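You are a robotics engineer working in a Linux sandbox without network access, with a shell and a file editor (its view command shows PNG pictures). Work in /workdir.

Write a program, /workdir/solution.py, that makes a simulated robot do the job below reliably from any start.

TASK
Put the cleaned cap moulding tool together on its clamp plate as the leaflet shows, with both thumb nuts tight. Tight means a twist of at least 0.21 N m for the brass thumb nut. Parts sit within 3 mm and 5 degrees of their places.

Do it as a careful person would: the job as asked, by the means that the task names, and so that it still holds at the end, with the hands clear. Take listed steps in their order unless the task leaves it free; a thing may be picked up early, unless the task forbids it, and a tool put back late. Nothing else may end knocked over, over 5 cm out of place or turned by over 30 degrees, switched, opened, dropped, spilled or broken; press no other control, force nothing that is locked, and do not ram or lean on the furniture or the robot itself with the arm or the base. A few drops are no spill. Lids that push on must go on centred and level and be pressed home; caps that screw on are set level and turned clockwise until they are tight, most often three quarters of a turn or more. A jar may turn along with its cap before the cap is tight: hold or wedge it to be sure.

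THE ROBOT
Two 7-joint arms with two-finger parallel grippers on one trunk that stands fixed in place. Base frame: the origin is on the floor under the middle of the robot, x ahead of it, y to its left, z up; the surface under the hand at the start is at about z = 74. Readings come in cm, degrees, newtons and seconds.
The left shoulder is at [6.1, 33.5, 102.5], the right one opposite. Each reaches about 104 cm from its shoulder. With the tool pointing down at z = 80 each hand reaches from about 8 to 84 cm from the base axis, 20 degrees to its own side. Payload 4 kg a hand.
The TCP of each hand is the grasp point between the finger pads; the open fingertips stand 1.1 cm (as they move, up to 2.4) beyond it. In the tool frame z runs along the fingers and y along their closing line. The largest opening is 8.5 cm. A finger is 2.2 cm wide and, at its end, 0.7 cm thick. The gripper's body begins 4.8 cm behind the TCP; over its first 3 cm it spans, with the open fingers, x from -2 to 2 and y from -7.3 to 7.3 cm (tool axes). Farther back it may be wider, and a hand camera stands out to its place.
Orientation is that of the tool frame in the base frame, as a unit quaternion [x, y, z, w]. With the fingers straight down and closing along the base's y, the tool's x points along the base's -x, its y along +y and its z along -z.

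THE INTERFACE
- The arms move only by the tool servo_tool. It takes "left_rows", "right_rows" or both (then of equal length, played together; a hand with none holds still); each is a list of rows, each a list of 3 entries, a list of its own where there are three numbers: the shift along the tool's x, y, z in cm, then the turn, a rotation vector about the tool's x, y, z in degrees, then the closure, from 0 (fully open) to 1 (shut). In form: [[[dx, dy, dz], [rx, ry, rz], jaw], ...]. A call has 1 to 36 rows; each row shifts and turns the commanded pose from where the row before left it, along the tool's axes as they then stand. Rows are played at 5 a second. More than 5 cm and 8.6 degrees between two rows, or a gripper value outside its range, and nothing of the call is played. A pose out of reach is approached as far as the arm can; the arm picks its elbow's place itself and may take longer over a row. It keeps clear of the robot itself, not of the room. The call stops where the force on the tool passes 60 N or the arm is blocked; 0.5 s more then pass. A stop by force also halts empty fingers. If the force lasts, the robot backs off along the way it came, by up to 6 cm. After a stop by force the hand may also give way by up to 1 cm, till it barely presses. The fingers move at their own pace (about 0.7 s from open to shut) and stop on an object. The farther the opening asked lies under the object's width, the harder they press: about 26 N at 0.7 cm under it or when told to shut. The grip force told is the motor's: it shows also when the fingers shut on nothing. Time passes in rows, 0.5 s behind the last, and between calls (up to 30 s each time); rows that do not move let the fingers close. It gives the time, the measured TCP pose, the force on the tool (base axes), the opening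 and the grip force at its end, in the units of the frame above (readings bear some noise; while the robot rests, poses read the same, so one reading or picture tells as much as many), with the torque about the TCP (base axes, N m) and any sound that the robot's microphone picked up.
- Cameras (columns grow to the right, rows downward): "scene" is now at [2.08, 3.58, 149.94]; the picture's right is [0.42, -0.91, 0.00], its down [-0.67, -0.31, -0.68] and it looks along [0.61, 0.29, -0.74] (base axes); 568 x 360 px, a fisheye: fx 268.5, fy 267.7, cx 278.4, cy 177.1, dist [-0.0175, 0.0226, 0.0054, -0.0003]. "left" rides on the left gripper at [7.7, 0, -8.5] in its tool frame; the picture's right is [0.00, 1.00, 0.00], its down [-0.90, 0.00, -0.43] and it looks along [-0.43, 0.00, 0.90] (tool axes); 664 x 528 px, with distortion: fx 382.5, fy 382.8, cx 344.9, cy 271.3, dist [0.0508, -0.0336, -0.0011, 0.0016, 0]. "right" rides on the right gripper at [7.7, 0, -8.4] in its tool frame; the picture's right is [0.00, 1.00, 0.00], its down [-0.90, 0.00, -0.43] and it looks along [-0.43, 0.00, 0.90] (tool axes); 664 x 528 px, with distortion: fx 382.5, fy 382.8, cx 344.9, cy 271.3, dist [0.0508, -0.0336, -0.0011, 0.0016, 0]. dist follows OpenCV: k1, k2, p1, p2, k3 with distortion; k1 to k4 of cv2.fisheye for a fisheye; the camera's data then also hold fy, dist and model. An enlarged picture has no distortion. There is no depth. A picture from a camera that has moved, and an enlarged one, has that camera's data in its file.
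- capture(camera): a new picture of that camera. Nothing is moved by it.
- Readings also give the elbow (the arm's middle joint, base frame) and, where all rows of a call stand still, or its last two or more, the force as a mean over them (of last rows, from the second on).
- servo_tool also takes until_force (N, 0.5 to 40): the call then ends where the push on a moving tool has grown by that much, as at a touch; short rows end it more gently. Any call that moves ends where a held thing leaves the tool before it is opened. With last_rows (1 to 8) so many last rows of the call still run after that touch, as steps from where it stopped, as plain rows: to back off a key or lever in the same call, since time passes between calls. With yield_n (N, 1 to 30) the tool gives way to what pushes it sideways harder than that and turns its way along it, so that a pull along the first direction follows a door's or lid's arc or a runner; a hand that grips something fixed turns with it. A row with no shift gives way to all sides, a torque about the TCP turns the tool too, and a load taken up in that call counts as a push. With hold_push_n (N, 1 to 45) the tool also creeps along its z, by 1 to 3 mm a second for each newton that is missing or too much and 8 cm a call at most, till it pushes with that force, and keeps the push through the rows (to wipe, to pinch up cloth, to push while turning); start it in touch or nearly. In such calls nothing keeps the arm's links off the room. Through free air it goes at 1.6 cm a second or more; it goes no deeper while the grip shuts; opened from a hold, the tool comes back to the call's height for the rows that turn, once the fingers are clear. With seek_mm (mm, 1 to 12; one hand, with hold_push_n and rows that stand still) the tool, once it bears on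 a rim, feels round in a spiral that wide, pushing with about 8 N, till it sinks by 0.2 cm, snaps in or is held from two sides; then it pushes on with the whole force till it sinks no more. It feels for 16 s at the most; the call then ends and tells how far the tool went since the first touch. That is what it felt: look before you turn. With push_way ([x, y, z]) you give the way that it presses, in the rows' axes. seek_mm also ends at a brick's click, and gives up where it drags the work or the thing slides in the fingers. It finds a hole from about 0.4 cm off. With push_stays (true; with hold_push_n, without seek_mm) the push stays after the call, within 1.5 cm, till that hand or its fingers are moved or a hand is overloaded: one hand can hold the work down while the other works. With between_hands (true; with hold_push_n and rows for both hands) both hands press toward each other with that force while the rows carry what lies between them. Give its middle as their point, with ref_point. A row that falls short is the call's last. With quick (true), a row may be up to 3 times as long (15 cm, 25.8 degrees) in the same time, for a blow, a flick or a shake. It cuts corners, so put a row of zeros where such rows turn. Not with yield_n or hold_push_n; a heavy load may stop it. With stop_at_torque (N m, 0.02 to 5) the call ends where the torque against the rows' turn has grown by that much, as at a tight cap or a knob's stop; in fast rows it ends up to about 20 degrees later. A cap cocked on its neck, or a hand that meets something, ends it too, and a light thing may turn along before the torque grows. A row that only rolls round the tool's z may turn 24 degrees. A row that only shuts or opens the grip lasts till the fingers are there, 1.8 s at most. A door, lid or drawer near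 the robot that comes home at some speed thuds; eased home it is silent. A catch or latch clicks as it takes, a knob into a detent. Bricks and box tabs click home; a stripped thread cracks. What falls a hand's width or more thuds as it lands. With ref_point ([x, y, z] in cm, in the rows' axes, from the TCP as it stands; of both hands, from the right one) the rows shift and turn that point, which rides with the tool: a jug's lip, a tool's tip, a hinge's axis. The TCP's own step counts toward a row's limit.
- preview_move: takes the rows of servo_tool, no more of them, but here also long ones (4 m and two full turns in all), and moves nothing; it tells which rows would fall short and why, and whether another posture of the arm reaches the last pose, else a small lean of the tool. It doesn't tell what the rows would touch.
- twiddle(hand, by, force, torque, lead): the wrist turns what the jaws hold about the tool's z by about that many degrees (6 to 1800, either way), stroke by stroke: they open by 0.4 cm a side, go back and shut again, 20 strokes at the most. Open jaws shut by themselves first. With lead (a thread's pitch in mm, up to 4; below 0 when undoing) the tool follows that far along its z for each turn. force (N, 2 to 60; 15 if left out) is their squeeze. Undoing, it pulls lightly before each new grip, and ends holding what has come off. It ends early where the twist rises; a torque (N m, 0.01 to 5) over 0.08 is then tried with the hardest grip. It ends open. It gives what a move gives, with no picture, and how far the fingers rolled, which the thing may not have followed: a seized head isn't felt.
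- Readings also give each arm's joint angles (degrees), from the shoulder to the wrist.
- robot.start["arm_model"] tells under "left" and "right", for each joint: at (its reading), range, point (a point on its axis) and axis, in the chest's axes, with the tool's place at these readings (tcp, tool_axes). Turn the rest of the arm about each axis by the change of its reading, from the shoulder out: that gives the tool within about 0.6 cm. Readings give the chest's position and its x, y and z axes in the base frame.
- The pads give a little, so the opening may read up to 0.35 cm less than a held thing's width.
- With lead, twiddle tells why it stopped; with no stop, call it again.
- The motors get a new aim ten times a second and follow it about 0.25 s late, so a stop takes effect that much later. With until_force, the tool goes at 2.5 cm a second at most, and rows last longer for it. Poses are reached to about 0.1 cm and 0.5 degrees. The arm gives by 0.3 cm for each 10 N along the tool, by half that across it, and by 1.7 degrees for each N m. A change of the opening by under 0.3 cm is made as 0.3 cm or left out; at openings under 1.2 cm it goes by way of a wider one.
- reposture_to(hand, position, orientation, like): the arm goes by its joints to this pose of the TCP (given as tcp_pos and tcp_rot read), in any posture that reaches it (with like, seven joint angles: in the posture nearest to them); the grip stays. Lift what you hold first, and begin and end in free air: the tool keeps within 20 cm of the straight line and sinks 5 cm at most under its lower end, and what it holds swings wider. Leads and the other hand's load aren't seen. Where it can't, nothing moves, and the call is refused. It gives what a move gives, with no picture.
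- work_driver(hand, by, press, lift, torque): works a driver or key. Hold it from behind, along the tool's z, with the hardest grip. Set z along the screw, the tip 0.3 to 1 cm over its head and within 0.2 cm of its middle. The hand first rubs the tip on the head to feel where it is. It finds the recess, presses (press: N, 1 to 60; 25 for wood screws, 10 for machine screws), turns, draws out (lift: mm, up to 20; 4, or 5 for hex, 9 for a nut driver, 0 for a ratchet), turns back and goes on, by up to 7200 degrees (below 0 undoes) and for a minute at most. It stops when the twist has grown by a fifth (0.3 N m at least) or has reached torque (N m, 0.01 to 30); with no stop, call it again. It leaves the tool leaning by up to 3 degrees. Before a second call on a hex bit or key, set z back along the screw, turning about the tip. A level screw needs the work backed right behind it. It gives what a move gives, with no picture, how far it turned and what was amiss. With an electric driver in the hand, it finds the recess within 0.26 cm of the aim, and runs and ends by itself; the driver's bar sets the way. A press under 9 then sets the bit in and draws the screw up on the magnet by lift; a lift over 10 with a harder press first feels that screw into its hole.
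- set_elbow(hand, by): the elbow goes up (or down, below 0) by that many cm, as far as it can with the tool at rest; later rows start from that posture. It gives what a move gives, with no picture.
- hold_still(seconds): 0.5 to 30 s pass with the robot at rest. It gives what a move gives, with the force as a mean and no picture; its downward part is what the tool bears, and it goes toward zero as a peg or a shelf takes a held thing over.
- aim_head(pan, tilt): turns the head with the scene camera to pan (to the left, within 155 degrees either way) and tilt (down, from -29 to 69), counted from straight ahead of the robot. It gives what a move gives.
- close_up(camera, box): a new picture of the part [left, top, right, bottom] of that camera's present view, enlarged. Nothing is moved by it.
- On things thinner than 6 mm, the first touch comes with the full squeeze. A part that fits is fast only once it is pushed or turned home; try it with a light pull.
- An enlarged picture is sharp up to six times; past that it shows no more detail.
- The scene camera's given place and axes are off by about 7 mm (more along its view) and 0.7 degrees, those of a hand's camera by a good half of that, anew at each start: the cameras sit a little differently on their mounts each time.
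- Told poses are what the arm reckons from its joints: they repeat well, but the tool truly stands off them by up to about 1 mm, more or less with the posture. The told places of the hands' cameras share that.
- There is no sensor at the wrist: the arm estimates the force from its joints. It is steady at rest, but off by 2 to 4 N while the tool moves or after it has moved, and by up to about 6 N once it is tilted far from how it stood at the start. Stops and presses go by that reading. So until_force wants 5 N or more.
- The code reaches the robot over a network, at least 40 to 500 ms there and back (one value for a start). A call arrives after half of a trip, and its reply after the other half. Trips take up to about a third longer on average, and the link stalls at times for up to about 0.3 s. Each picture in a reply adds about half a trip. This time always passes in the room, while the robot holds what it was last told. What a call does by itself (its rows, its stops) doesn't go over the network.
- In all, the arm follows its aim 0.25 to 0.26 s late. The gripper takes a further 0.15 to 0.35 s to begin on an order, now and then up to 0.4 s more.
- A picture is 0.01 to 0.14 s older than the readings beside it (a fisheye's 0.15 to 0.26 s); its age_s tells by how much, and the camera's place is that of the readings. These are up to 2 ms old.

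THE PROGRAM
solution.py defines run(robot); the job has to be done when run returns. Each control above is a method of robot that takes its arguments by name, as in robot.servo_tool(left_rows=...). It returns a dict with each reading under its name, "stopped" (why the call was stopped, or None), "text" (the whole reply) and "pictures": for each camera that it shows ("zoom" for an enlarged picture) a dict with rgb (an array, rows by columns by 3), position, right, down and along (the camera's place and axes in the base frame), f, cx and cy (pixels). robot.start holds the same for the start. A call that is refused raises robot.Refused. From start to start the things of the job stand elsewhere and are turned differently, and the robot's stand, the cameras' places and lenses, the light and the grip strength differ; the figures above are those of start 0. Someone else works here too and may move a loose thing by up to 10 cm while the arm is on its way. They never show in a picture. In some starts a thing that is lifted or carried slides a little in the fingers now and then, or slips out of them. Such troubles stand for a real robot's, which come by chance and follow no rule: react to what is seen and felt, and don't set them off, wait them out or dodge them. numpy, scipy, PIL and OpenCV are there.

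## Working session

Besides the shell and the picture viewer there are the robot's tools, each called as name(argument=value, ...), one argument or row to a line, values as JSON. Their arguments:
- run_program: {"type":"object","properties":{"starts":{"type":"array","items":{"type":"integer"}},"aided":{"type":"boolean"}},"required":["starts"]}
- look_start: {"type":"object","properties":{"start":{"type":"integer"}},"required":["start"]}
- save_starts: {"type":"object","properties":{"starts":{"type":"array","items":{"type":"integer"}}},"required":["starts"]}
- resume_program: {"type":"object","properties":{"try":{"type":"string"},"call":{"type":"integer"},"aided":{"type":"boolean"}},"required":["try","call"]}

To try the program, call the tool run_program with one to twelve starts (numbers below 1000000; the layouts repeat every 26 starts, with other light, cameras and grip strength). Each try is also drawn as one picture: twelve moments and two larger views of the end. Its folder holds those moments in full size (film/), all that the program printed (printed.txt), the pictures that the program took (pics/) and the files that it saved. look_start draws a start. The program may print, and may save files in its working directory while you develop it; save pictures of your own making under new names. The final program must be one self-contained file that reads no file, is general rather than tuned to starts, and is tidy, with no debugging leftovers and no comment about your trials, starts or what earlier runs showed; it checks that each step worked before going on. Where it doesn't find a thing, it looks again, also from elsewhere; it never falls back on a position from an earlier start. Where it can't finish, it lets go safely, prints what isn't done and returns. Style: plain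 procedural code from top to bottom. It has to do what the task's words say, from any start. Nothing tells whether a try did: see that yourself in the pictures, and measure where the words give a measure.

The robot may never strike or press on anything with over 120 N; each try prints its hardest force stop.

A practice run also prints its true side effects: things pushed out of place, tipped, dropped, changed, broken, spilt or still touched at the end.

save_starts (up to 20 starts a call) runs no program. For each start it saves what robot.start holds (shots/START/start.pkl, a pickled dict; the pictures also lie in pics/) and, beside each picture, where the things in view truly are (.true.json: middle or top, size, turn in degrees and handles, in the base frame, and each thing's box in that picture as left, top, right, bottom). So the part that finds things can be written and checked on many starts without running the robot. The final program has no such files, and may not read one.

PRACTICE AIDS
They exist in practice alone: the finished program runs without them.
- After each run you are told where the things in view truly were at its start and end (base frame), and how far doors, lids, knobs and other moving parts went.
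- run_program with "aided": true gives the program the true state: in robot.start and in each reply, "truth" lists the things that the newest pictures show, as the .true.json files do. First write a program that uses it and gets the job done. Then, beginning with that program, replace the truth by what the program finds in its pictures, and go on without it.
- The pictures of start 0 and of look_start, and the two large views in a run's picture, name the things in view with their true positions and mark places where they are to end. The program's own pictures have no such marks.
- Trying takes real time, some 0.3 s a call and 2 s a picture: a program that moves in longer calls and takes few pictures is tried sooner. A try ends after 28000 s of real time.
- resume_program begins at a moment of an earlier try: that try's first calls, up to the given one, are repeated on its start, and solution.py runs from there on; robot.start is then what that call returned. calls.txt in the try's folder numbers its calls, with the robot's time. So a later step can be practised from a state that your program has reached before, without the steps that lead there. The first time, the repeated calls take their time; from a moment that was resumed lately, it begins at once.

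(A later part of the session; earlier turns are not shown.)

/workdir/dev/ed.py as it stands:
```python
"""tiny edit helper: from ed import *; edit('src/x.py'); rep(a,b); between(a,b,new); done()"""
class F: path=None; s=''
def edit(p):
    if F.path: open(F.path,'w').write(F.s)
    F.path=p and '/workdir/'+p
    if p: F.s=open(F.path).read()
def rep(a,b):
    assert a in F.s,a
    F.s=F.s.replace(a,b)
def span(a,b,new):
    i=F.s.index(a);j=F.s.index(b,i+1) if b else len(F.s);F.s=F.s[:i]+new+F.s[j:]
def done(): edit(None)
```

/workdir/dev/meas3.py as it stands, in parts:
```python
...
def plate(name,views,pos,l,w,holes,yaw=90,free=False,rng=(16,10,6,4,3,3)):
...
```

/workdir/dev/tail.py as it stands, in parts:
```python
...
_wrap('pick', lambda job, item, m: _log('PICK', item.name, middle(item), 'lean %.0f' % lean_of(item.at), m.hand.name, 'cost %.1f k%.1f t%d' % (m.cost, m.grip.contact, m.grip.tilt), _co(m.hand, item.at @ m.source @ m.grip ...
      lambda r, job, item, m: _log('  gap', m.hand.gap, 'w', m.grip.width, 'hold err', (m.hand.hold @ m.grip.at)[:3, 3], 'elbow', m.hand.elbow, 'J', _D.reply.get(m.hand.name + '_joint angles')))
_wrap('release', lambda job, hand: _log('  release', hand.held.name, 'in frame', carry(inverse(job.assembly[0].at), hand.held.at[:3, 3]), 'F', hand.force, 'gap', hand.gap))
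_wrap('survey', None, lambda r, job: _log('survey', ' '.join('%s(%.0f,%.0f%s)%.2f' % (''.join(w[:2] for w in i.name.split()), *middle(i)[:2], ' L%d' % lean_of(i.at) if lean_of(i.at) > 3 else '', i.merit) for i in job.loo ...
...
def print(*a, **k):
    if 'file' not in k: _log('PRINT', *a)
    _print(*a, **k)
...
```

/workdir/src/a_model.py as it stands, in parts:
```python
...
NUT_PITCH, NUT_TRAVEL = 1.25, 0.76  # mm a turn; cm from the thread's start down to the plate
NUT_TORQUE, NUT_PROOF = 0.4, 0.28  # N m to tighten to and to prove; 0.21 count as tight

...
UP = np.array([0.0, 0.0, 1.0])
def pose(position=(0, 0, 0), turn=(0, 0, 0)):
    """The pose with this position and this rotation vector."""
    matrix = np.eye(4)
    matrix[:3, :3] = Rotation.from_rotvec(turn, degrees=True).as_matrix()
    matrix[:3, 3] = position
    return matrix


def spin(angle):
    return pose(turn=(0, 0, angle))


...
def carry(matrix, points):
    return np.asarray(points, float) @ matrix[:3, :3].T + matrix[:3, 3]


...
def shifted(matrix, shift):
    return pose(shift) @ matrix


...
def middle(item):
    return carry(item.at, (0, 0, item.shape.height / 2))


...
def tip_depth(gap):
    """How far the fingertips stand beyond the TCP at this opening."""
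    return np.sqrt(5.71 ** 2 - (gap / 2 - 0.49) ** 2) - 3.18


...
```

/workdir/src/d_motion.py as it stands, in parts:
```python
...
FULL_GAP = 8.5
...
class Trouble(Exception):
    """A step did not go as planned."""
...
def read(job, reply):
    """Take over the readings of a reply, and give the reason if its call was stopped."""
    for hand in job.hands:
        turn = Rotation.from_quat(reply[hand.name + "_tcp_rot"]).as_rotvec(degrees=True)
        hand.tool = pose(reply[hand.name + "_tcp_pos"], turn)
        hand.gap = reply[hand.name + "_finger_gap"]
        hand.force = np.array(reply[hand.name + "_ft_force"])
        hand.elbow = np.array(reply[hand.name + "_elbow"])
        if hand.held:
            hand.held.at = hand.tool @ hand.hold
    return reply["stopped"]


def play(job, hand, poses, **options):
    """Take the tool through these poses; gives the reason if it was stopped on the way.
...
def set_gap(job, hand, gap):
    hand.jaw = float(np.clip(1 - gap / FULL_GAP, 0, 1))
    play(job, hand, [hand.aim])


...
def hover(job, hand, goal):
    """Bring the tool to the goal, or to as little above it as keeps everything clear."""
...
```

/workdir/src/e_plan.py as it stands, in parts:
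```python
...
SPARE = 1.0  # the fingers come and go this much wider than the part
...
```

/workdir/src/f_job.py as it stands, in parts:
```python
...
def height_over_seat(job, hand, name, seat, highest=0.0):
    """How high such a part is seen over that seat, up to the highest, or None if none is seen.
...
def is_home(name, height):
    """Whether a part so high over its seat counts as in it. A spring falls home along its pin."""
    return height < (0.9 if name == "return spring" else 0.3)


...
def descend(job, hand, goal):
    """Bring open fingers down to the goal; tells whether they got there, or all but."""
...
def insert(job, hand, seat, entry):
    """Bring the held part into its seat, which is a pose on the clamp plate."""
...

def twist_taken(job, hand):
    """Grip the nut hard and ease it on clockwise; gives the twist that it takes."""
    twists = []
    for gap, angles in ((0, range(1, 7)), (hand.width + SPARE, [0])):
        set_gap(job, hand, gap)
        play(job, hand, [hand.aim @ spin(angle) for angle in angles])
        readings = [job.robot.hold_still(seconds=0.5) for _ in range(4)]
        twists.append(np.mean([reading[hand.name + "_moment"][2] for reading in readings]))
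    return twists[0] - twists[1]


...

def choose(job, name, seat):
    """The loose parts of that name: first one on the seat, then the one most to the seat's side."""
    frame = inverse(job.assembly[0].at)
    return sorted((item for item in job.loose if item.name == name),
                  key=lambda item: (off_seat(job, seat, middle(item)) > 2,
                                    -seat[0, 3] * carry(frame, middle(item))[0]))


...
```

```bash
cd /workdir
python - <<'E'
import sys;sys.path.insert(0,'dev')
from ed import *
edit('src/f_job.py')
span('def twist_taken(job, hand):','def choose(job, name, seat):','''def twiddle(job, hand):
    """Turn the nut on for a while, then the open hand back; tells whether the nut stopped it."""
    roll = hand.roll
    stopped = read(job, job.robot.twiddle(hand=hand.name, by=1800, force=20, lead=NUT_PITCH,
                                          torque=NUT_TORQUE))
    hand.aim, hand.jaw = hand.tool, 1 - hand.gap / FULL_GAP
    back = hand.side * (roll - hand.roll)
    angles = np.linspace(0, back, int(abs(back) / 8) + 2)[1:]
    play(job, hand, [hand.aim @ spin(angle) for angle in angles])
    return bool(stopped)


def reach_round_nut(job, hand, seat, height):
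    """Bring the open fingers round the nut, with their tips so high over its seat."""
    place = carry(job.assembly[0].at @ seat, UP * (height + tip_depth(hand.width)))
    descend(job, hand, shifted(hand.aim, place - hand.aim[:3, 3]))


def twist_taken(job, hand):
    """Grip the nut hard and ease it on clockwise till it resists; gives the most twist felt."""
    at_rest, twist = hand.twist, 0.0
    set_gap(job, hand, 0)
    for _ in range(14):
        play(job, hand, [hand.aim @ spin(angle) for angle in (2.5, 5)])
        twist = max(twist, hand.twist - at_rest)
        if twist > NUT_PROOF:
            break
    set_gap(job, hand, hand.width + SPARE)
    return twist


def screw_down(job, hand, seat):
    """Turn the nut on its thread till it takes the twist and is seen down on the plate."""
    job.last_seen["thumb nut"], hand.held = middle(hand.held), None
    for number in range(7):
        if twiddle(job, hand) or number > 2:
            reach_round_nut(job, hand, seat, 0.4)
            twist = twist_taken(job, hand)
            hover(job, hand, hand.aim @ pose(-5 * UP))
            height = height_over_seat(job, hand, "thumb nut", seat, 1.8)
            if height is None:
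                raise Trouble("the thumb nut is not seen on its stud")
            if is_home("thumb nut", height) and twist > NUT_PROOF:
                print(f"A thumb nut is down and resists a twist of {twist:.2f} N m.")
                return
        reach_round_nut(job, hand, seat, NUT_TRAVEL)
    raise Trouble("the thumb nut did not come tight")


''')
edit('src/d_motion.py')
rep('''        hand.force = np.array(reply[hand.name + "_ft_force"])
        hand.elbow = np.array(reply[hand.name + "_elbow"])
''','''        hand.twist = reply[hand.name + "_moment"][2]
        hand.roll = reply[hand.name + "_joint angles"][6]
''')
edit('src/a_model.py')
rep('NUT_TORQUE, NUT_PROOF = 0.4, 0.28','NUT_TORQUE, NUT_PROOF = 0.4, 0.3')
done()
E
grep -n "\.force\|\.elbow" src/*.py dev/tail.py | cut -c1-120; sed -i 's/m.hand.elbow/_D.reply.get(m.hand.name + "_elbow")/; s/hand\.force/_D.reply.get(hand.name + "_ft_force")/g' dev/tail.py; cat src/a_model.py
```

```text
dev/tail.py:52:      lambda r, job, item, m: _log('  gap', m.hand.gap, 'w', m.grip.width, 'hold err', (m.hand.hold @ m.g
dev/tail.py:53:_wrap('release', lambda job, hand: _log('  release', hand.held.name, 'in frame', carry(inverse(job.assemb
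dev/tail.py:56:    if RES and not r and step < 1: _log('   res', (hand.tool[:3, 3] - goal[:3, 3]), turn_of(hand.tool @ i
"""Assemble the cap moulding tool on its clamp plate, in the leaflet's order.

The hand cameras survey the bench and are calibrated on the plates and on the
fingertips. Each part is then measured where it lies, again in the fingers, and
against its seat, before it is lowered under a force guard and checked.
Lengths are in cm and angles in degrees. A pose is a 4 x 4 matrix; a part's own
frame has its origin in the middle of its underside and z pointing up.
"""
from functools import lru_cache
from itertools import product
from types import SimpleNamespace as Record

import cv2
import numpy as np
from scipy.spatial.transform import Rotation

# ---------------------------------------------------------------- the parts


def solid(tint, size=None, tiers=(), holes=(), bevel=0.0, two_way=False):
    """A block (size) or a turned part (tiers of radius, foot, top), less its holes.

    A hole is x, y, radius, foot, top. A two-way part may be fitted either way up.
    """
    if size:
        half, height = np.array(size[:2]) / 2, size[2]
    else:
        half, height = np.full(2, max(tier[0] for tier in tiers)), tiers[-1][2]
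    return Record(tint=tint, size=size, tiers=tiers, holes=holes, bevel=bevel, two_way=two_way,
                  half=half, height=height,
                  radius=float(np.hypot(np.hypot(*half) if size else half[0], height / 2)))


def pair(x, y, radius, foot, top):
    return [(x, y, radius, foot, top), (-x, -y, radius, foot, top)]


SHAPES = {
    "mat": solid("mat", (74, 31, 1.2)),
    "leaflet": solid("steel", (43, 0.6, 30)),
    "rib": solid("mat", (0.6, 3.6, 0.8)),
    "clamp plate": solid("steel", (24, 7.6, 1.4), bevel=0.1),
    "pillar": solid("steel", tiers=[(0.6, 0, 7.0), (0.39, 7.35, 9.3)], bevel=0.08),
    "guide pin": solid("steel", tiers=[(0.4, 0, 3.8)], bevel=0.18),
    "dowel": solid("steel", tiers=[(0.3, 0, 0.8)], bevel=0.15),
    "pin holder": solid("shade", tiers=[(1.3, 0, 1.2)], holes=[(0, 0, 0.88, 0, 1.2)],
                        two_way=True),
    "bush holder": solid("shade", tiers=[(1.0, 0, 1.2)], holes=[(0, 0, 0.59, 0, 1.2)],
                         two_way=True),
    "riser block": solid("blue", (3, 5.6, 4), two_way=True,
                         holes=[(0, 0, 0.63, 0, 4)] + pair(0, 1.9, 0.33, 0, 4)),
    "ejector plate": solid("black", (14.4, 5, 1),
                           holes=pair(6, 0, 0.43, 0, 1) + pair(3.6, 0, 0.84, 0.5, 1)),
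    "ejector pin": solid("steel", tiers=[(0.8, 0, 0.48), (0.4, 0.48, 6.5)], bevel=0.18),
    "retainer plate": solid("red", (14.4, 5, 0.8), two_way=True,
                            holes=pair(6, 0, 0.425, 0, 0.8) + pair(3.6, 0, 0.445, 0, 0.8)),
    "return spring": solid("green", tiers=[(0.745, 0, 2.05)], holes=[(0, 0, 0.48, 0, 2.05)],
                           two_way=True),
    "core plate": solid("steel", (21, 5.6, 1.6),
                        holes=pair(9, 0, 0.62, 0, 1.6) + pair(3.6, 0, 1.33, 0.9, 1.6)
                        + pair(3.6, 0, 0.44, 0, 0.9)),
    "core insert": solid("steel", tiers=[(1.3, 0, 0.7), (0.9, 0.7, 2.1)], bevel=0.14,
                         holes=[(0, 0, 0.43, 0, 2.1)]),
    "stripper ring": solid("copper", tiers=[(1.35, 0, 0.9)], holes=[(0, 0, 0.935, 0, 0.9)],
                           bevel=0.08, two_way=True),
    "cavity plate": solid("brass", (21, 5.6, 2),
                          holes=pair(9, 0, 0.62, 0, 2) + pair(3.6, 0, 1.43, 0, 2)
                          + [(0, 0, 0.52, 0, 2)]),
    "sprue bush": solid("steel", tiers=[(0.5, 0, 1.8), (0.8, 1.8, 3.3)], bevel=0.135,
                        holes=[(0, 0, 0.21, 0, 3.3)]),
    "cavity insert": solid("black", tiers=[(1.28, 0, 0.1), (1.4, 0.1, 1.08), (1.7, 1.08, 2.04)],
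                           holes=[(0, 0, 1.07, 0, 0.5)], bevel=0.08),
    "locating ring": solid("blue", tiers=[(1.6, 0, 1.05)], holes=[(0, 0, 0.836, 0, 1.05)],
                           bevel=0.06, two_way=True),
    "thumb nut": solid("brass", tiers=[(0.8, 0, 0.48), (1.48, 0.48, 1.52)], bevel=0.08,
                       holes=[(0, 0, 0.43, 0, 1.52)]),
}

# What stands on the clamp plate from the start: name and place in the plate's frame.
POSTS = ([("pillar", (x, 0, 1.4)) for x in (-9, 9)]
         + [("guide pin", (x, 0, 1.4)) for x in (-6, 6)]
         + [("dowel", (x, y, 1.4)) for x in (-9, 9) for y in (-1.9, 1.9)])

# The leaflet: part, its seats along the clamp plate, the height of its underside
# there, and the height at which it first meets what guides it.
STEPS = [
    ("riser block", (-9, 9), 1.4, 10.7),
    ("ejector plate", (0,), 1.4, 5.2),
    ("ejector pin", (-3.6, 3.6), 1.9, 2.4),
    ("retainer plate", (0,), 2.4, 8.4),
    ("return spring", (-6, 6), 3.2, 5.2),
    ("core plate", (0,), 5.4, 10.7),
    ("core insert", (-3.6, 3.6), 6.3, 8.4),
    ("stripper ring", (-3.6, 3.6), 7.0, 8.4),
    ("cavity plate", (0,), 7.0, 10.7),
    ("sprue bush", (0,), 7.2, 9.0),
    ("cavity insert", (-3.6, 3.6), 7.92, 9.0),
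    ("locating ring", (0,), 9.0, 10.5),
    ("thumb nut", (-9, 9), 9.0, 10.7),
]

NUT_PITCH, NUT_TRAVEL = 1.25, 0.76  # mm a turn; cm from the thread's start down to the plate
NUT_TORQUE, NUT_PROOF = 0.4, 0.3  # N m to tighten to and to prove; 0.21 count as tight

# Colours as log(red / green), log(blue / green) and log(green), each less the mat's.
TINTS = {
    "mat": (0, 0, 0), "wood": (0.37, -0.2, 0), "steel": (0.2, 0.12, 0.05),
    "black": (0.21, 0.14, -0.95), "blue": (-0.15, 0.59, -0.4), "red": (1.08, 0.02, -0.6),
    "copper": (0.66, -0.39, -0.6), "brass": (0.4, -0.56, -0.1), "green": (-0.5, -0.37, -0.5),
    "shade": (-0.04, -0.02, -0.8),
}
LABEL = {tint: number for number, tint in enumerate(TINTS)}
UNSEEN = len(TINTS)

# ----------------------------------------------------------------- geometry

UP = np.array([0.0, 0.0, 1.0])


def pose(position=(0, 0, 0), turn=(0, 0, 0)):
    """The pose with this position and this rotation vector."""
    matrix = np.eye(4)
    matrix[:3, :3] = Rotation.from_rotvec(turn, degrees=True).as_matrix()
    matrix[:3, 3] = position
    return matrix


def spin(angle):
    return pose(turn=(0, 0, angle))


def inverse(matrix):
    return np.linalg.inv(matrix)


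def carry(matrix, points):
    return np.asarray(points, float) @ matrix[:3, :3].T + matrix[:3, 3]


def turn_of(matrix):
    return Rotation.from_matrix(matrix[:3, :3]).as_rotvec(degrees=True)


def lean_of(matrix):
    """The angle between a pose's z and the vertical."""
    return float(np.degrees(np.arccos(np.clip(matrix[2, 2], -1, 1))))


def heading_of(matrix):
    """The turn about the vertical that points x the same way as this pose does."""
    return spin(np.degrees(np.arctan2(matrix[1, 0], matrix[0, 0])))


def shifted(matrix, shift):
    return pose(shift) @ matrix


def thing(name, at, shape=None):
    return Record(name=name, at=at, shape=shape or SHAPES[name])


def flip(shape):
    """The change that turns a part over where it stands."""
    return pose(UP * shape.height, (180, 0, 0))


def is_plate(shape):
    return bool(shape.half[0] > 5)


def is_holder(shape):
    return shape.tint == "shade"


def without(items, item):
    return [other for other in items if other is not item]


def middle(item):
    return carry(item.at, (0, 0, item.shape.height / 2))


def moved(items, change):
    return [thing(item.name, change @ item.at, item.shape) for item in items]


def prism(side, z, foot, top):
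    """Signed distance to an upright prism, from the signed distance to its side."""
    end = np.maximum(foot - z, z - top)
    return np.minimum(np.maximum(side, end), 0) + np.hypot(np.maximum(side, 0), np.maximum(end, 0))


def distance(item, points):
    """Signed distance from points to a thing's surface."""
    shape = item.shape
    x, y, z = ((points - item.at[:3, 3]) @ item.at[:3, :3]).astype(np.float32).T
    if shape.size:
        side = prism(np.abs(x) - shape.half[0], y, -shape.half[1], shape.half[1])
        gap = prism(side, z, 0, shape.height)
    else:
        radius = np.hypot(x, y)
        tiers = [prism(radius - r, z, foot, top) for r, foot, top in shape.tiers]
        bevel = (radius - shape.tiers[-1][0] + z - shape.height + shape.bevel) * 0.707
        gap = np.min(tiers[:-1] + [np.maximum(tiers[-1], bevel)], axis=0)
    for hole_x, hole_y, r, foot, top in shape.holes:
        foot, top = (foot if foot > 0 else -9), (top if top < shape.height else top + 9)
        wall = np.hypot(x - hole_x, y - hole_y) - r
        gap = np.maximum(gap, -np.maximum(wall, np.maximum(foot - z - 0.03, z - top - 0.03)))
    return gap


def distances(items, points, limit):
    """For each point, the distance to the nearest of the things, up to the limit."""
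    nearest = np.full(len(points), float(limit))
    low, high = points.min(0, initial=np.inf), points.max(0, initial=-np.inf)
    for item in items:
        centre, reach = middle(item), item.shape.radius + limit
        if np.all(centre + reach > low) and np.all(centre - reach < high):
            near = np.flatnonzero(((points - centre) ** 2).sum(1) < reach ** 2)
            nearest[near] = np.minimum(nearest[near], distance(item, points[near]))
    return nearest


def ring(x, y, z, radius, spacing):
    count = int(np.clip(2 * np.pi * radius / spacing, 12, 64))
    angle = np.arange(count) * 2 * np.pi / count
    cos, sin = np.cos(angle), np.sin(angle)
    return np.c_[x + radius * cos, y + radius * sin, z + 0 * cos], np.c_[-sin, cos, 0 * cos]


def line(start, end, spacing):
    start, way = np.array(start, float), np.subtract(end, start)
    length = np.linalg.norm(way)
    count = int(np.clip(length / spacing, 1, 60))
    along = (np.arange(count)[:, None] + 0.5) / count
    return start + along * way, np.tile(way / length, (count, 1))


def joined(curves):
    return np.vstack([curve[0] for curve in curves]), np.vstack([curve[1] for curve in curves])


def rims(foot, top, bevel, fine):
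    """Inset and height of the edges around a side. From afar a bevel shows as one edge."""
    if bevel and fine:
        return [(0, foot), (0, top - bevel), (bevel, top)]
    return [(0, foot), (bevel / 2, top - bevel / 2)]


def edges(item, eye, spacing, fine=True):
    """Points and tangents along a thing's edges, and along its contour as seen from the eye."""
    shape, curves = item.shape, []
    eye = carry(inverse(item.at), eye)
    if shape.size:
        signs = np.array([(-1, -1), (1, -1), (1, 1), (-1, 1)])
        for inset, z in rims(0, shape.height, shape.bevel, fine):
            corners = signs * (shape.half - inset)
            curves += [line((*a, z), (*b, z), spacing) for a, b in zip(corners, np.roll(corners, 1, 0))]
        curves += [line((*a, 0), (*a, shape.height - shape.bevel), spacing) for a in signs * shape.half]
    for r, foot, top in shape.tiers:
        bevel = shape.bevel if top == shape.height else 0
        curves += [ring(0, 0, z, r - inset, spacing) for inset, z in rims(foot, top, bevel, fine)]
        if np.hypot(*eye[:2]) > r:
            for side in (-1, 1):
                angle = np.arctan2(eye[1], eye[0]) + side * np.arccos(r / np.hypot(*eye[:2]))
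                x, y = r * np.cos(angle), r * np.sin(angle)
                curves.append(line((x, y, foot), (x, y, top - bevel), spacing))
    for x, y, r, foot, top in shape.holes:
        curves += [ring(x, y, z, r, spacing) for z in (foot, top)]
    points, tangents = joined(curves)
    return carry(item.at, points), tangents @ item.at[:3, :3].T


def hull(item):
    """Points spread over the outside of a thing."""
    points = edges(item, carry(item.at, (0, 0, 50)), 0.5, fine=False)[0]
    axis = carry(item.at, np.linspace(0, item.shape.height, 7)[:, None] * UP)
    return np.vstack([points, axis])


def resting(item, level):
    """The thing's pose, raised or lowered so that its lowest point is at that level."""
    return shifted(item.at, UP * (level - hull(item)[:, 2].min()))


# ----------------------------------------------------------------- the hand

CAMERA = np.array([7.7, 0, -8.5])
PAD_HALF, PAD_THICK, PAD_CORNER = 1.1, 0.65, 0.5


def tip_depth(gap):
    """How far the fingertips stand beyond the TCP at this opening."""
    return np.sqrt(5.71 ** 2 - (gap / 2 - 0.49) ** 2) - 3.18


def hand_blocks(gap):
    """The hand as blocks in the tool frame, fingers first; each is x, y and z from and to."""
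    tip, pad = tip_depth(gap), gap / 2
    finger = [(-PAD_HALF, PAD_HALF, pad, pad + 0.7, tip - 3.75, tip),
              (-0.8, 0.8, pad + 0.7, pad + 1.45, tip - 3.75, tip - 0.55),
              (-1.4, 1.4, pad + 0.3, pad + 3.1, tip - 5.2, tip - 3.7),
              (-1.75, 1.75, min(pad, 1.5), pad + 3.3, tip - 6.6, tip - 4.5),
              (-1.75, 1.75, 1.5, max(pad + 3.3, 6.3), -8.6, tip - 6.2)]
    mirrored = [(x0, x1, -y1, -y0, z0, z1) for x0, x1, y0, y1, z0, z1 in finger]
    body = [(-1.9, 1.9, -3.7, 3.7, -9, -4.8), (-3.7, 3.7, -3.7, 3.7, -15, -8.9),
            (3.7, 9.9, -1.4, 1.4, -11, -7.7), (-5.5, -3.7, -1.8, 1.8, -11.8, -7.9),
            (0, 8, -4.5, 4.5, -15, -12.4), (-4.7, 4.7, -4.7, 4.7, -30, -15)]
    return [block for both in zip(finger, mirrored) for block in both] + body


@lru_cache(maxsize=32)
def hand_points(gap, blocks=None):
    """Points spread over the hand, or over its first blocks, closest on fingers and palm."""
    points = []
    for number, block in enumerate(hand_blocks(gap)[:blocks]):
        spacing = 0.45 if number in (0, 1, 2, 3, 10) else 0.8 if number < 10 else 1.4
        spans = list(zip(block[::2], block[1::2]))
        axes = [np.linspace(a, b, int(np.ceil((b - a) / spacing)) + 1) for a, b in spans]
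        grid = np.stack(np.meshgrid(*axes), -1).reshape(-1, 3)
        points.append(grid[((grid == block[::2]) | (grid == block[1::2])).any(1)])
    return np.vstack(points)


def finger_things(tool, gap):
    """The fingers as things, for what they hide from the hand's camera."""
    return [thing("finger", tool @ pose(((x0 + x1) / 2, (y0 + y1) / 2, z0)),
                  solid("black", (x1 - x0 + 0.06, y1 - y0 + 0.06, z1 - z0 + 0.03)))
            for x0, x1, y0, y1, z0, z1 in hand_blocks(gap)[:8]]


def fingertip_edges(gap):
    """The contour of both fingertips in the tool frame, as the hand's camera sees it."""
    tip, curves = tip_depth(gap), []
    flat, bend = PAD_HALF - PAD_CORNER, tip - PAD_CORNER
    arc = np.radians(np.linspace(10, 80, 7))
    crest_x, crest_z = flat + 0.68 * PAD_CORNER, bend + 0.73 * PAD_CORNER
    for side in (-1, 1):
        inner, outer = side * gap / 2, side * (gap / 2 + PAD_THICK)
        curves += [line((-PAD_HALF, inner, bend), (-PAD_HALF, inner, tip - 3), 0.2),
                   line((flat, inner, tip), (-flat, inner, tip), 0.15),
                   line((crest_x, inner, crest_z), (crest_x, outer, crest_z), 0.07),
                   (np.c_[-flat - PAD_CORNER * np.cos(arc), inner + 0 * arc,
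                          bend + PAD_CORNER * np.sin(arc)],
                    np.c_[np.sin(arc), 0 * arc, np.cos(arc)])]
    return joined(curves)
```

```bash
cd /workdir; cat src/b_vision.py src/c_survey.py
```

```text
# ----------------------------------------------------------------- pictures


def told_pose(picture):
    axes = np.array([picture["right"], picture["down"], picture["along"]]).T
    return pose(picture["position"], Rotation.from_matrix(axes).as_rotvec(degrees=True))


def make_view(picture, hand, tool, gap):
    """Undistort a picture of a hand's camera and prepare its edges."""
    rgb, f = picture["rgb"], picture["f"]
    centre = np.array([picture["cx"], picture["cy"]])
    if "dist" in picture:
        lens = np.array([[f, 0, centre[0]], [0, picture["fy"], centre[1]], [0, 0, 1]])
        ideal = np.array([[f, 0, centre[0]], [0, f, centre[1]], [0, 0, 1]])
        maps = cv2.initUndistortRectifyMap(lens, np.array(picture["dist"], float), None, ideal,
                                           rgb.shape[1::-1], cv2.CV_32FC1)
        rgb = cv2.remap(rgb, *maps, cv2.INTER_LINEAR, borderMode=cv2.BORDER_REPLICATE)
    return with_edges(Record(hand=hand, tool=tool, gap=gap, told=told_pose(picture)), rgb, f, centre)


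def shrunk(view, point):
    """A small copy of a view, for a rough search around that point."""
    factor = 25 / scale_at(view, point)
    if factor >= 1:
        return view
    rgb = cv2.resize(view.rgb, None, fx=factor, fy=factor, interpolation=cv2.INTER_AREA)
    return with_edges(view, rgb, view.f * factor, (view.centre + 0.5) * factor - 0.5)


def with_edges(view, rgb, f, centre):
    soft = cv2.GaussianBlur(np.sqrt(rgb.astype(np.float32) / 255), (0, 0), 0.9)
    dx, dy = (cv2.Sobel(soft, cv2.CV_32F, *order, scale=0.125) for order in ((1, 0), (0, 1)))
    power = (dx * dx + dy * dy).sum(2)
    faint = 3 * np.sqrt(np.median(power[:300:3, ::3])) + 0.002
    # Edge directions as doubled angles, so that dark-to-light and light-to-dark agree.
    field = np.dstack([(dx * dx - dy * dy).sum(2), 2 * (dx * dy).sum(2)])
    field /= (power + faint ** 2)[..., None]
    return Record(hand=view.hand, tool=view.tool, gap=view.gap, told=view.told, f=f, centre=centre,
                  rgb=rgb, soft=soft, field=field.astype(np.float32), faint=faint, labels=None)


def camera_of(view):
    return view.told @ view.hand.mount


def project(view, points):
    local = carry(inverse(camera_of(view)), points)
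    return view.centre + view.f * local[..., :2] / np.maximum(local[..., 2:], 0.5)


def scale_at(view, point):
    """Pixels for each cm at that point."""
    return view.f / np.linalg.norm(point - camera_of(view)[:3, 3])


def in_frame(view, pixels, margin=4):
    return np.all((pixels > margin) & (pixels < np.array(view.rgb.shape[1::-1]) - 1 - margin), -1)


def sample(image, pixels):
    pixels = pixels.astype(np.float32)
    return cv2.remap(image, pixels[..., 0], pixels[..., 1], cv2.INTER_LINEAR)


def tints_of(rgb):
    red, green, blue = np.moveaxis(np.log(rgb.astype(np.float32) + 6), -1, 0)
    return np.stack([red - green, blue - green, green], -1)


def mat_tint(views):
    """The colour of the green mat in these views, which serves as the white balance."""
    tints = np.vstack([tints_of(view.rgb[:300:4, ::4]).reshape(-1, 3) for view in views])
    return np.median(tints[(tints[:, 0] < -0.04) & (tints[:, 1] < 0.04) & (tints[:, 2] > 4)], 0)


def labels_of(view):
    """The nearest tint for each pixel; the hand's own fingers count as unseen."""
    if view.labels is None:
        tints = tints_of(view.soft ** 2 * 255) - view.hand.white
        weights = np.float32([1, 1, 0.15])
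        errors = [(((tints - np.float32(tint)) * weights) ** 2).sum(2) for tint in TINTS.values()]
        view.labels = np.argmin(errors, axis=0).astype(np.uint8)
        for block in hand_blocks(view.gap)[:8] + [(-2, 2, -7.5, 7.5, -6, -4.3)]:
            spans = [(a - 0.2, b + 0.2) for a, b in zip(block[::2], block[1::2])]
            corners = np.stack(np.meshgrid(*spans), -1).reshape(-1, 3)
            pixels = project(view, carry(view.tool, corners)).astype(np.int32)
            cv2.fillConvexPoly(view.labels, cv2.convexHull(pixels), UNSEEN)
    return view.labels


def label_at(view, points):
    pixels = project(view, points)
    inside = in_frame(view, pixels)
    x, y = np.where(inside[..., None], np.round(pixels), 0).astype(int).T
    return np.where(inside, labels_of(view)[y, x].T, UNSEEN)


# ------------------------------------------------- fitting models to pictures


def hidden(view, points, things):
    """For each point, whether one of the things hides it in this view."""
    rays = camera_of(view)[:3, 3] - points
    rays /= np.linalg.norm(rays, axis=1)[:, None]
    probes = points[:, None] + rays[:, None] * np.geomspace(0.06, 12, 40)[:, None]
    return (distances(things, probes.reshape(-1, 3), 0.1) < -0.012).reshape(-1, 40).any(1)


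def seen_edges(view, items, blockers):
    """The edge points and tangents of the things, less those that are hidden in this view."""
    eye = camera_of(view)[:3, 3]
    scale = scale_at(view, middle(items[0]))
    spacing = max(0.1, 4 / scale, items[0].shape.radius / 30)
    points, tangents = joined([edges(item, eye, spacing, item.shape.bevel * scale > 4)
                               for item in items])
    keep = in_frame(view, project(view, points))
    keep[keep] = ~hidden(view, points[keep], items + blockers)
    return points[keep], tangents[keep]


def normals_of(view, points, tangents):
    pixels = project(view, points)
    along = project(view, points + 0.01 * tangents) - pixels
    along /= np.linalg.norm(along, axis=1)[:, None] + 1e-9
    return pixels, along[:, ::-1] * (-1, 1)


def pixel_slopes(view, points):
    """How the pixel of each point changes as the point moves: points by 2 by 3."""
    camera = camera_of(view)
    local = carry(inverse(camera), points)
    across = camera[:3, :2].T[None] - (local[:, :2] / local[:, 2:])[..., None] * camera[:3, 2]
    return across * (view.f / local[:, 2])[:, None, None]


def edge_scores(view, points, tangents, shifts):
    """For each shift of the points, the sum of their agreement with the picture's edges."""
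    pixels, normals = normals_of(view, points, tangents)
    doubled = np.c_[normals[:, 0] ** 2 - normals[:, 1] ** 2, 2 * normals[:, 0] * normals[:, 1]]
    tried = pixels + (shifts @ pixel_slopes(view, points).reshape(-1, 3).T).reshape(len(shifts), -1, 2)
    return sample(view.field, tried).reshape(len(shifts), -1) @ doubled.astype(np.float32).ravel()


def edge_offsets(view, points, tangents, reach):
    """For each point, the offset in pixels to the picture's nearest clear edge across it.

    Also gives how that offset changes as the point moves, and whether an edge was found.
    """
    pixels, normals = normals_of(view, points, tangents)
    steps = np.arange(-reach - 2, reach + 3)
    across = pixels[:, None] + normals[:, None] * steps[:, None]
    along = (normals[:, ::-1] * (1, -1))[:, None]
    profile = sum(sample(view.soft, across + step * along) for step in (-1.2, 0, 1.2)) / 3
    slope = np.linalg.norm(profile[:, 2:] - profile[:, :-2], axis=2) / 2
    before, here, after = slope[:, :-2], slope[:, 1:-1], slope[:, 2:]
    nearness = np.exp(-2 * (steps[2:-2] / reach) ** 2)
    merit = np.where((here >= before) & (here > after), here / (here + 2 * view.faint) * nearness, 0)
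    best = np.arange(len(points)), merit.argmax(1)
    bend = np.minimum(before[best] - 2 * here[best] + after[best], -1e-6)
    offsets = steps[2:-2][best[1]] + 0.5 * (before[best] - after[best]) / bend
    found = (merit[best] > 0) & (here[best] > 0.7 * view.faint) & in_frame(view, pixels, reach + 3)
    slopes = np.einsum("ni,nij->nj", normals, pixel_slopes(view, points))
    return np.where(found, offsets, 0), slopes, found


def edge_terms(view, points, tangents, reach):
    """Offsets and slopes of edge_offsets, weighted for a robust least-squares step."""
    offsets, slopes, found = edge_offsets(view, points, tangents, reach)
    noise = 0.3 + 0.006 * scale_at(view, points.mean(0))
    weights = found / (1 + (offsets / max(noise, reach / 4)) ** 2) * min(1, 40 / len(points))
    weights = np.sqrt(weights) / noise
    return offsets * weights, slopes * weights[:, None]


def twist_slopes(slopes, points, centre):
    """Slopes for a shift and for a turn in degrees about the centre."""
    return np.c_[slopes, np.radians(np.cross(points - centre, slopes))]


def twist(values, centre):
    return pose(centre + values[:3], values[3:]) @ pose(-centre)


def quality(views, curves, change):
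    """The mean agreement of the curves, moved by that change, with the pictures' edges."""
    total = sum(edge_scores(view, carry(change, points), tangents @ change[:3, :3].T, np.zeros((1, 3)))[0]
                for view, (points, tangents) in zip(views, curves) if len(points))
    return float(total / (10 + sum(len(points) for points, _ in curves)))


def blockers_in(view, blockers):
    return list(blockers) + finger_things(view.tool, view.gap)


def refine(views, items, slack, blockers=(), reach=0.1, frame=None):
    """Fit a rigid group of things to the pictures' edges; gives its change of pose and the quality.

    The slack is how far it may plausibly move: along and about x, y and z of the frame.
    """
    centre, values = middle(items[0]), np.zeros(6)
    axes = np.eye(6) if frame is None else np.kron(np.eye(2), frame[:3, :3])
    stiffness = axes @ np.diag(1 / np.array(slack, float) ** 2) @ axes.T
    curves = [seen_edges(view, items, blockers_in(view, blockers)) for view in views]
    for narrowing in (1, 1, 0.7, 0.5, 0.4, 0.3, 0.3):
        change = twist(values, centre)
        matrix, vector = stiffness.copy(), -stiffness @ values
        for view, (points, tangents) in zip(views, curves):
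            if len(points) > 5:
                points = carry(change, points)
                pixels = max(2, round(reach * narrowing * scale_at(view, centre)))
                offsets, slopes = edge_terms(view, points, tangents @ change[:3, :3].T, pixels)
                slopes = twist_slopes(slopes, points, centre + values[:3])
                matrix += slopes.T @ slopes
                vector += slopes.T @ offsets
        values += np.linalg.solve(matrix, vector)
    change = twist(values, centre)
    return change, quality(views, curves, change)


def grid(spans, step):
    """Shifts on a grid that reaches so far along x, y and z."""
    axes = [np.arange(-int(span / step), int(span / step) + 1) * step for span in spans]
    return np.stack(np.meshgrid(*axes), -1).reshape(-1, 3)


def best_shift(views, items, shifts, blockers=()):
    """The shift at which the things agree best with the pictures, and that agreement."""
    scores, count = np.zeros(len(shifts)), 10
    for view in views:
        points, tangents = seen_edges(view, items, list(blockers))
        if view.labels is not None and len(points):
            keep = label_at(view, points) != UNSEEN
            points, tangents = points[keep], tangents[keep]
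        if len(points):
            stride = 1 + len(points) // 300
            scores += stride * edge_scores(view, points[::stride], tangents[::stride], shifts)
            count += len(points)
    return shifts[scores.argmax()], scores.max() / count


# --------------------------------------------------- finding things on the bench

MAP_CORNER, MAP_CELL, MAP_SIZE = np.array([14.0, -72.0]), 0.25, (344, 576)
SURE, LIKELY = 0.58, 0.3  # merit of a match from afar
SEEN = 0.38  # agreement with the edges in a close view
LEAFLET_LEAN = 24


def map_point(cell):
    return MAP_CORNER + MAP_CELL * np.asarray(cell)


def tint_map(views, tint, level, known=()):
    """From above, on a plane at that level: the share of the views that show the tint there.

    What the known things cover of that tint is left out.
    """
    shown, seen = np.zeros((2, *MAP_SIZE[::-1]), np.float32)
    corners = np.float32([(0, 0), (40, 0), (40, 40), (0, 40)])
    outlines = [hull(item) for item in known
                if item.name == "leaflet" or tint in (item.shape.tint, "shade")]
    for view in views:
        labels = labels_of(view).copy()
        for points in outlines:
            points = points[carry(inverse(camera_of(view)), points)[:, 2] > 4]
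            if len(points) > 2:
                polygon = cv2.convexHull(project(view, points).astype(np.int32))
                cv2.fillConvexPoly(labels, polygon, UNSEEN)
                cv2.polylines(labels, [polygon], True, UNSEEN, 7)
        square = np.float32(corners + (camera_of(view)[:2, 3] - MAP_CORNER) / MAP_CELL - 20)
        pixels = np.float32(project(view, np.c_[map_point(square), np.full(4, level)]))
        labels = cv2.warpPerspective(labels, cv2.getPerspectiveTransform(square, pixels), MAP_SIZE,
                                     flags=cv2.INTER_NEAREST | cv2.WARP_INVERSE_MAP, borderValue=UNSEEN)
        shown += labels == LABEL[tint]
        seen += labels != UNSEEN
    return shown / (seen + 0.7)


def patches(views, shape, level, count, known):
    """The places and headings where a patch of the shape's colour and size stands out most."""
    share = tint_map(views, shape.tint, level, known)
    half = shape.half if shape.size else np.full(2, 0.85 * shape.tiers[-1][0])
    inner = np.maximum(2 * np.round(half / MAP_CELL - 0.5) + 1, 3).astype(int)
    outer = inner + 6
    side = int(np.hypot(*MAP_SIZE))
    best, heading = np.full(share.shape, -1, np.float32), np.zeros(share.shape)
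    for angle in np.arange(0, 180, min(5, 40 / half.max())) if shape.size else [0]:
        turn = cv2.getRotationMatrix2D(tuple(np.array(MAP_SIZE) / 2), float(angle), 1)
        turn[:, 2] += (side - np.array(MAP_SIZE)) // 2
        turned = cv2.warpAffine(share, turn, (side, side))
        within, around = (cv2.boxFilter(turned, -1, tuple(size.tolist()), normalize=False)
                          for size in (inner, outer))
        merit = within / inner.prod() - 0.7 * (around - within) / (outer.prod() - inner.prod())
        merit = cv2.warpAffine(merit, turn, MAP_SIZE, flags=cv2.INTER_LINEAR | cv2.WARP_INVERSE_MAP)
        heading[merit > best] = angle
        best = np.maximum(best, merit)
    found = []
    while len(found) < count and best.max() > 0.08:
        row, column = np.unravel_index(best.argmax(), best.shape)
        found.append(pose((*map_point((column, row)), level), (0, 0, heading[row, column])))
        cv2.circle(best, (int(column), int(row)), int(max(6, half.max() / MAP_CELL)), -1, -1)
    return found


def views_of(views, item, count=4):
    """The views that show most of a thing, nearest first."""
    points = hull(item)
    shares = [np.mean(label_at(view, points) != UNSEEN) for view in views]
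    ranked = sorted(zip(shares, views), key=lambda both: -both[0] * scale_at(both[1], middle(item)))
    return [view for share, view in ranked[:count] if share > 0.4]


def tint_share(views, item):
    """How much of the thing's top shows its own colour. A holder's top is the mat's colour."""
    shape = item.shape
    points = grid((*shape.half, shape.height / 2), min(shape.half.min() / 5, 0.3))
    points = carry(item.at, points + UP * shape.height / 2)
    points = points[distance(item, points) < -0.03]
    points = points[points[:, 2] > points[:, 2].max() - 0.35]
    labels = np.concatenate([label_at(view, points) for view in views])
    own = [LABEL[shape.tint]] + [LABEL["mat"]] * is_holder(shape)
    return np.isin(labels, own).sum() / (1 + np.sum(labels != UNSEEN))


def levels_under(job, place, shape):
    """The heights of the surfaces that a part at this place may rest on."""
    levels = [job.table]
    for item in [job.mat] + job.assembly + [part for part in job.loose if part.shape.size]:
        local = np.abs(carry(inverse(item.at), place)[:2]) - item.shape.half
        if item.shape.size and local.max() < shape.half.min() + 0.5:
            if item is job.mat and local.max() < -shape.radius - 0.5:
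                levels = []
            levels.append(item.at[2, 3] + item.shape.height)
    on_ribs = job.table + job.mat.shape.height + SHAPES["rib"].height
    return levels + [on_ribs] * is_plate(shape)


def ribs_under(job, plate):
    """The two ribs of the mat on which a plate waits, if it does."""
    level, x = job.table + job.mat.shape.height, 4.8 if plate.shape.half[0] < 8 else 6.0
    ribs = [thing("rib", plate.at @ pose((side * x, 0, level - plate.at[2, 3]))) for side in (-1, 1)]
    return ribs if plate.at[2, 3] > level + 0.4 else []


def stances(shape, upright):
    """The orientations in which to look for a part: the upright ones, or all the others."""
    if shape.size:
        headings = [spin(step * 6 / shape.half.max()) for step in range(-2, 3)]
        if upright:
            return headings
        leans = [pose(turn=(roll, pitch / shape.half[0], 0))
                 for roll, pitch in product((-18, -8, 0, 8, 18), (-30, 0, 30))]
        tips = [] if is_plate(shape) else [np.eye(4), pose(turn=(90, 0, 0)), pose(turn=(0, 90, 0))]
        return ([heading @ lean for heading in headings for lean in leans]
                + [spin(angle) @ tip for tip in tips for angle in range(0, 180, 4)])
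    if upright:
        return [np.eye(4)] + ([] if shape.two_way else [pose(turn=(180, 0, 0))])
    leans = (15, 32, 50, 70, 90) + (() if shape.two_way else (108, 130, 150, 165))
    return [spin(angle) @ pose(turn=(0, lean, 0)) for lean in leans
            for angle in range(0, 360, 15 if shape.radius < 2.5 else 8)]


def holders_of(job, item):
    """The holder that a part stands in, as a list of one or none."""
    return [holder for holder in job.around if is_holder(holder.shape)
            and np.linalg.norm(holder.at[:3, 3] - item.at[:3, 3]) < 0.7]


def match(job, views, name, patch, upright, levels=()):
    """The best pose for that part at a patch, with its score by edges and its merit, or None.

    Its lowest point is sought at the levels given, or else on the surfaces that are there.
    """
    shape, tried = SHAPES[name], []
    centred = pose(-UP * shape.height / 2)
    views = views_of(views, thing(name, patch @ centred @ centred))
    if not views:
        return None
    rough = [shrunk(view, patch[:3, 3]) for view in views]
    span = 1.0 if upright else 0.8 + min(shape.radius, 4) / 3
    shifts = grid((span, span, 0), 0.12)
    for level in levels or levels_under(job, patch[:3, 3], shape):
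        for stance in stances(shape, upright):
            item = thing(name, patch @ stance @ centred)
            item.at = resting(item, level)
            shift, score = best_shift(rough, [item] + holders_of(job, item), shifts)
            sunk = distance(job.mat, middle(item)[None] + shift)[0] < -0.2
            tried.append((score - sunk, thing(name, shifted(item.at, shift))))
    fits = [item for _, item in sorted(tried, key=lambda both: -both[0])[:2 if upright else 6]]
    rise, lean = (0.02, 0.002) if upright else (0.1, 6)
    for item in fits:
        for reach in (0.25,) if upright else (0.25, 0.2):
            change, item.score = refine(views, [item] + holders_of(job, item),
                                        (0.3, 0.3, rise, lean, lean, 3), reach=reach)
            item.at = change @ item.at
        item.merit = item.score * min(1, 0.3 + 1.4 * tint_share(rough, item)) * (1 + 0.1 * upright)
    return max(fits, key=lambda item: item.merit)


def candidates(job, views, name, count, others):
    """So many patches on the bench where such a part may lie, clear of the other things."""
    shape = SHAPES[name]
    level = job.table + 1.1 + shape.height * (0.5 if is_holder(shape) else 0.9)
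    found = [pose((*holder.at[:2, 3], level)) for holder in job.around
             if (name, holder.name) == ("ejector pin", "pin holder")]
    found += [patch for patch in patches(views, shape, level, count + 8, others)
              if cv2.pointPolygonTest(job.bench, patch[:2, 3].tolist(), False) > 0]
    return [patch for patch in found if is_vacant(patch, shape, others)][:count]


def is_vacant(patch, shape, others):
    return distances(others, carry(patch, [(0, 0, -0.3), (0, 0, -shape.height / 2)]), 1).max() > 0.35


def stands_free(item, others):
    return distances(others, hull(item), 1).min() > -0.25


def find(job, views, name, count, others):
    """Up to so many parts of that name, clear of the other things, the surest first."""
    shape, found = SHAPES[name], []
    places = candidates(job, views, name, 3 * count + 8, others)
    for upright in (True,) if is_holder(shape) or name == "clamp plate" else (True, False):
        tries = len(places) if upright else count + 2
        for patch in places:
            sure = [item for item in found if item.merit > SURE]
            if len(sure) < count and tries and is_vacant(patch, shape, sure):
                tries -= 1
                item = match(job, views, name, patch, upright)
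                if item and item.merit > LIKELY and stands_free(item, others):
                    found = [other for other in found if other.merit > item.merit or apart(item, other)]
                    found += [item] * all(apart(item, other) for other in found)
    return sorted(found, key=lambda item: -item.merit)[:count]


def apart(item, other):
    return np.linalg.norm(middle(item) - middle(other)) > 1.5


def find_bench(views, table):
    """The outline of the table top, as far as it was seen."""
    plain = sum(tint_map(views, tint, table) for tint in ("mat", "wood")) > 0.5
    plain = cv2.morphologyEx(plain.astype(np.uint8), cv2.MORPH_OPEN, np.ones((7, 7)))
    return cv2.convexHull(np.float32(map_point(np.argwhere(plain)[:, ::-1])))


def find_mat(views, table):
    green = tint_map(views, "mat", table + 1.2) + tint_map(views, "shade", table + 1.2) > 0.5
    green = cv2.morphologyEx(green.astype(np.uint8), cv2.MORPH_OPEN, np.ones((3, 3)))
    count, parts, sizes, _ = cv2.connectedComponentsWithStats(green)
    cells = np.argwhere(np.isin(parts, [n for n in range(1, count) if sizes[n, 4] > 400]))
    centre, (a, b), angle = cv2.minAreaRect(np.float32(cells[:, ::-1]))
    return thing("mat", pose((*map_point(centre), table), (0, 0, angle if a > b else angle + 90)))


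def find_leaflet(job, views):
    """The leaflet, from the white strip where it stands behind the mat, as a list of one or none."""
    back = job.mat.at @ spin(0 if job.mat.at[0, 1] > 0 else 180)
    cells = np.moveaxis(np.mgrid[:MAP_SIZE[1], :MAP_SIZE[0]][::-1], 0, -1)
    x, y = np.moveaxis((map_point(cells) - back[:2, 3]) @ back[:2, :2], -1, 0)
    behind = np.abs(y - job.mat.shape.half[1] - 6.5) < 6
    white = behind & (tint_map(views, "steel", job.table) > 0.45)
    white = cv2.morphologyEx(white.astype(np.uint8), cv2.MORPH_CLOSE, np.ones((5, 5)))
    count, parts, sizes, _ = cv2.connectedComponentsWithStats(white)
    merits = [sizes[n, 4] * (abs(x[parts == n].mean()) < 25) for n in range(1, count)]
    if max(merits, default=0) < 500:
        return []
    sheet = parts == 1 + np.argmax(merits)
    foot = np.percentile(y[sheet], 1.5)
    ends = np.percentile(x[sheet & (y < foot + 1.5)], (1, 99))
    return [thing("leaflet", back @ pose((ends.mean(), foot, 0), (-LEAFLET_LEAN, 0, 0)))]


def find_cloth(job, views):
    """Large blue heaps beside the mat, covered by stepped mounds."""
    blue = (tint_map(views, "blue", job.table + 2) > 0.5).astype(np.uint8)
    depth = cv2.distanceTransform(cv2.morphologyEx(blue, cv2.MORPH_CLOSE, np.ones((3, 3))),
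                                  cv2.DIST_L2, 5) * MAP_CELL
    mounds = []
    while len(mounds) < 14 and depth.max() > 2:
        row, column = np.unravel_index(depth.argmax(), depth.shape)
        radius, place = float(depth[row, column]), (*map_point((column, row)), job.table)
        cv2.circle(depth, (int(column), int(row)), int(0.7 * radius / MAP_CELL), 0, -1)
        if distance(job.mat, np.array([place]))[0] > 1:
            tiers = [(radius - inset, 0, top) for inset, top in ((0.3, 2), (1.5, 4.5), (4, 7), (7, 9.5))
                     if radius > inset + 0.4]
            mounds.append(thing("cloth", pose(place), solid("blue", tiers=tiers)))
    return mounds


def align_on_fingers(hand, views):
    """Shift a hand camera's mount so that the fingertips appear where they are."""
    for span, step in ((0.9, 0.075), (0.2, 0.025)):
        shifts, scores = grid((span, span, span), step), 0
        for view in views:
            points, tangents = fingertip_edges(view.gap)
            axes = view.tool[:3, :3]
            scores += edge_scores(view, carry(view.tool, points), tangents @ axes.T, shifts @ axes.T)
        seen = views[0].tool[:3, :3] @ shifts[np.argmax(scores)]
        hand.mount = hand.mount @ pose(-seen @ camera_of(views[0])[:3, :3])


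def calibrate(hands, views, landmarks):
    """Solve together for both cameras' mounts and for the places of the landmarks."""
    size = 6 * (len(hands) + len(landmarks))
    slack = [0.5] * 6 * len(hands) + [2, 2, 2, 0.005, 0.005, 3] * len(landmarks)
    for reach in (8, 7, 6, 5, 4, 3, 3, 2, 2):
        matrix, vector = np.diag(1 / np.array(slack) ** 2), np.zeros(size)
        for view in views:
            points, tangents = fingertip_edges(view.gap)
            curves = [(None, carry(view.tool, points), tangents @ view.tool[:3, :3].T)]
            curves += [(number, *seen_edges(view, [item], blockers_in(view, [])))
                       for number, item in enumerate(landmarks, len(hands))]
            camera, own = camera_of(view), 6 * hands.index(view.hand)
            for number, points, tangents in curves:
                if len(points) < 30:
                    continue
                offsets, slopes = edge_terms(view, points, tangents, reach)
                rows = np.zeros((len(points), size))
                in_base = -twist_slopes(slopes, points, camera[:3, 3])
                rows[:, own:own + 6] = in_base @ np.kron(np.eye(2), camera[:3, :3])
                if number:
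                    centre = middle(landmarks[number - len(hands)])
                    rows[:, 6 * number:6 * number + 6] = twist_slopes(slopes, points, centre)
                matrix += rows.T @ rows
                vector += rows.T @ offsets
        steps = np.linalg.solve(matrix, vector).reshape(-1, 6)
        for hand, step in zip(hands, steps):
            hand.mount = hand.mount @ pose(step[:3], step[3:])
        for item, step in zip(landmarks, steps[len(hands):]):
            item.at = twist(step, middle(item)) @ item.at
```

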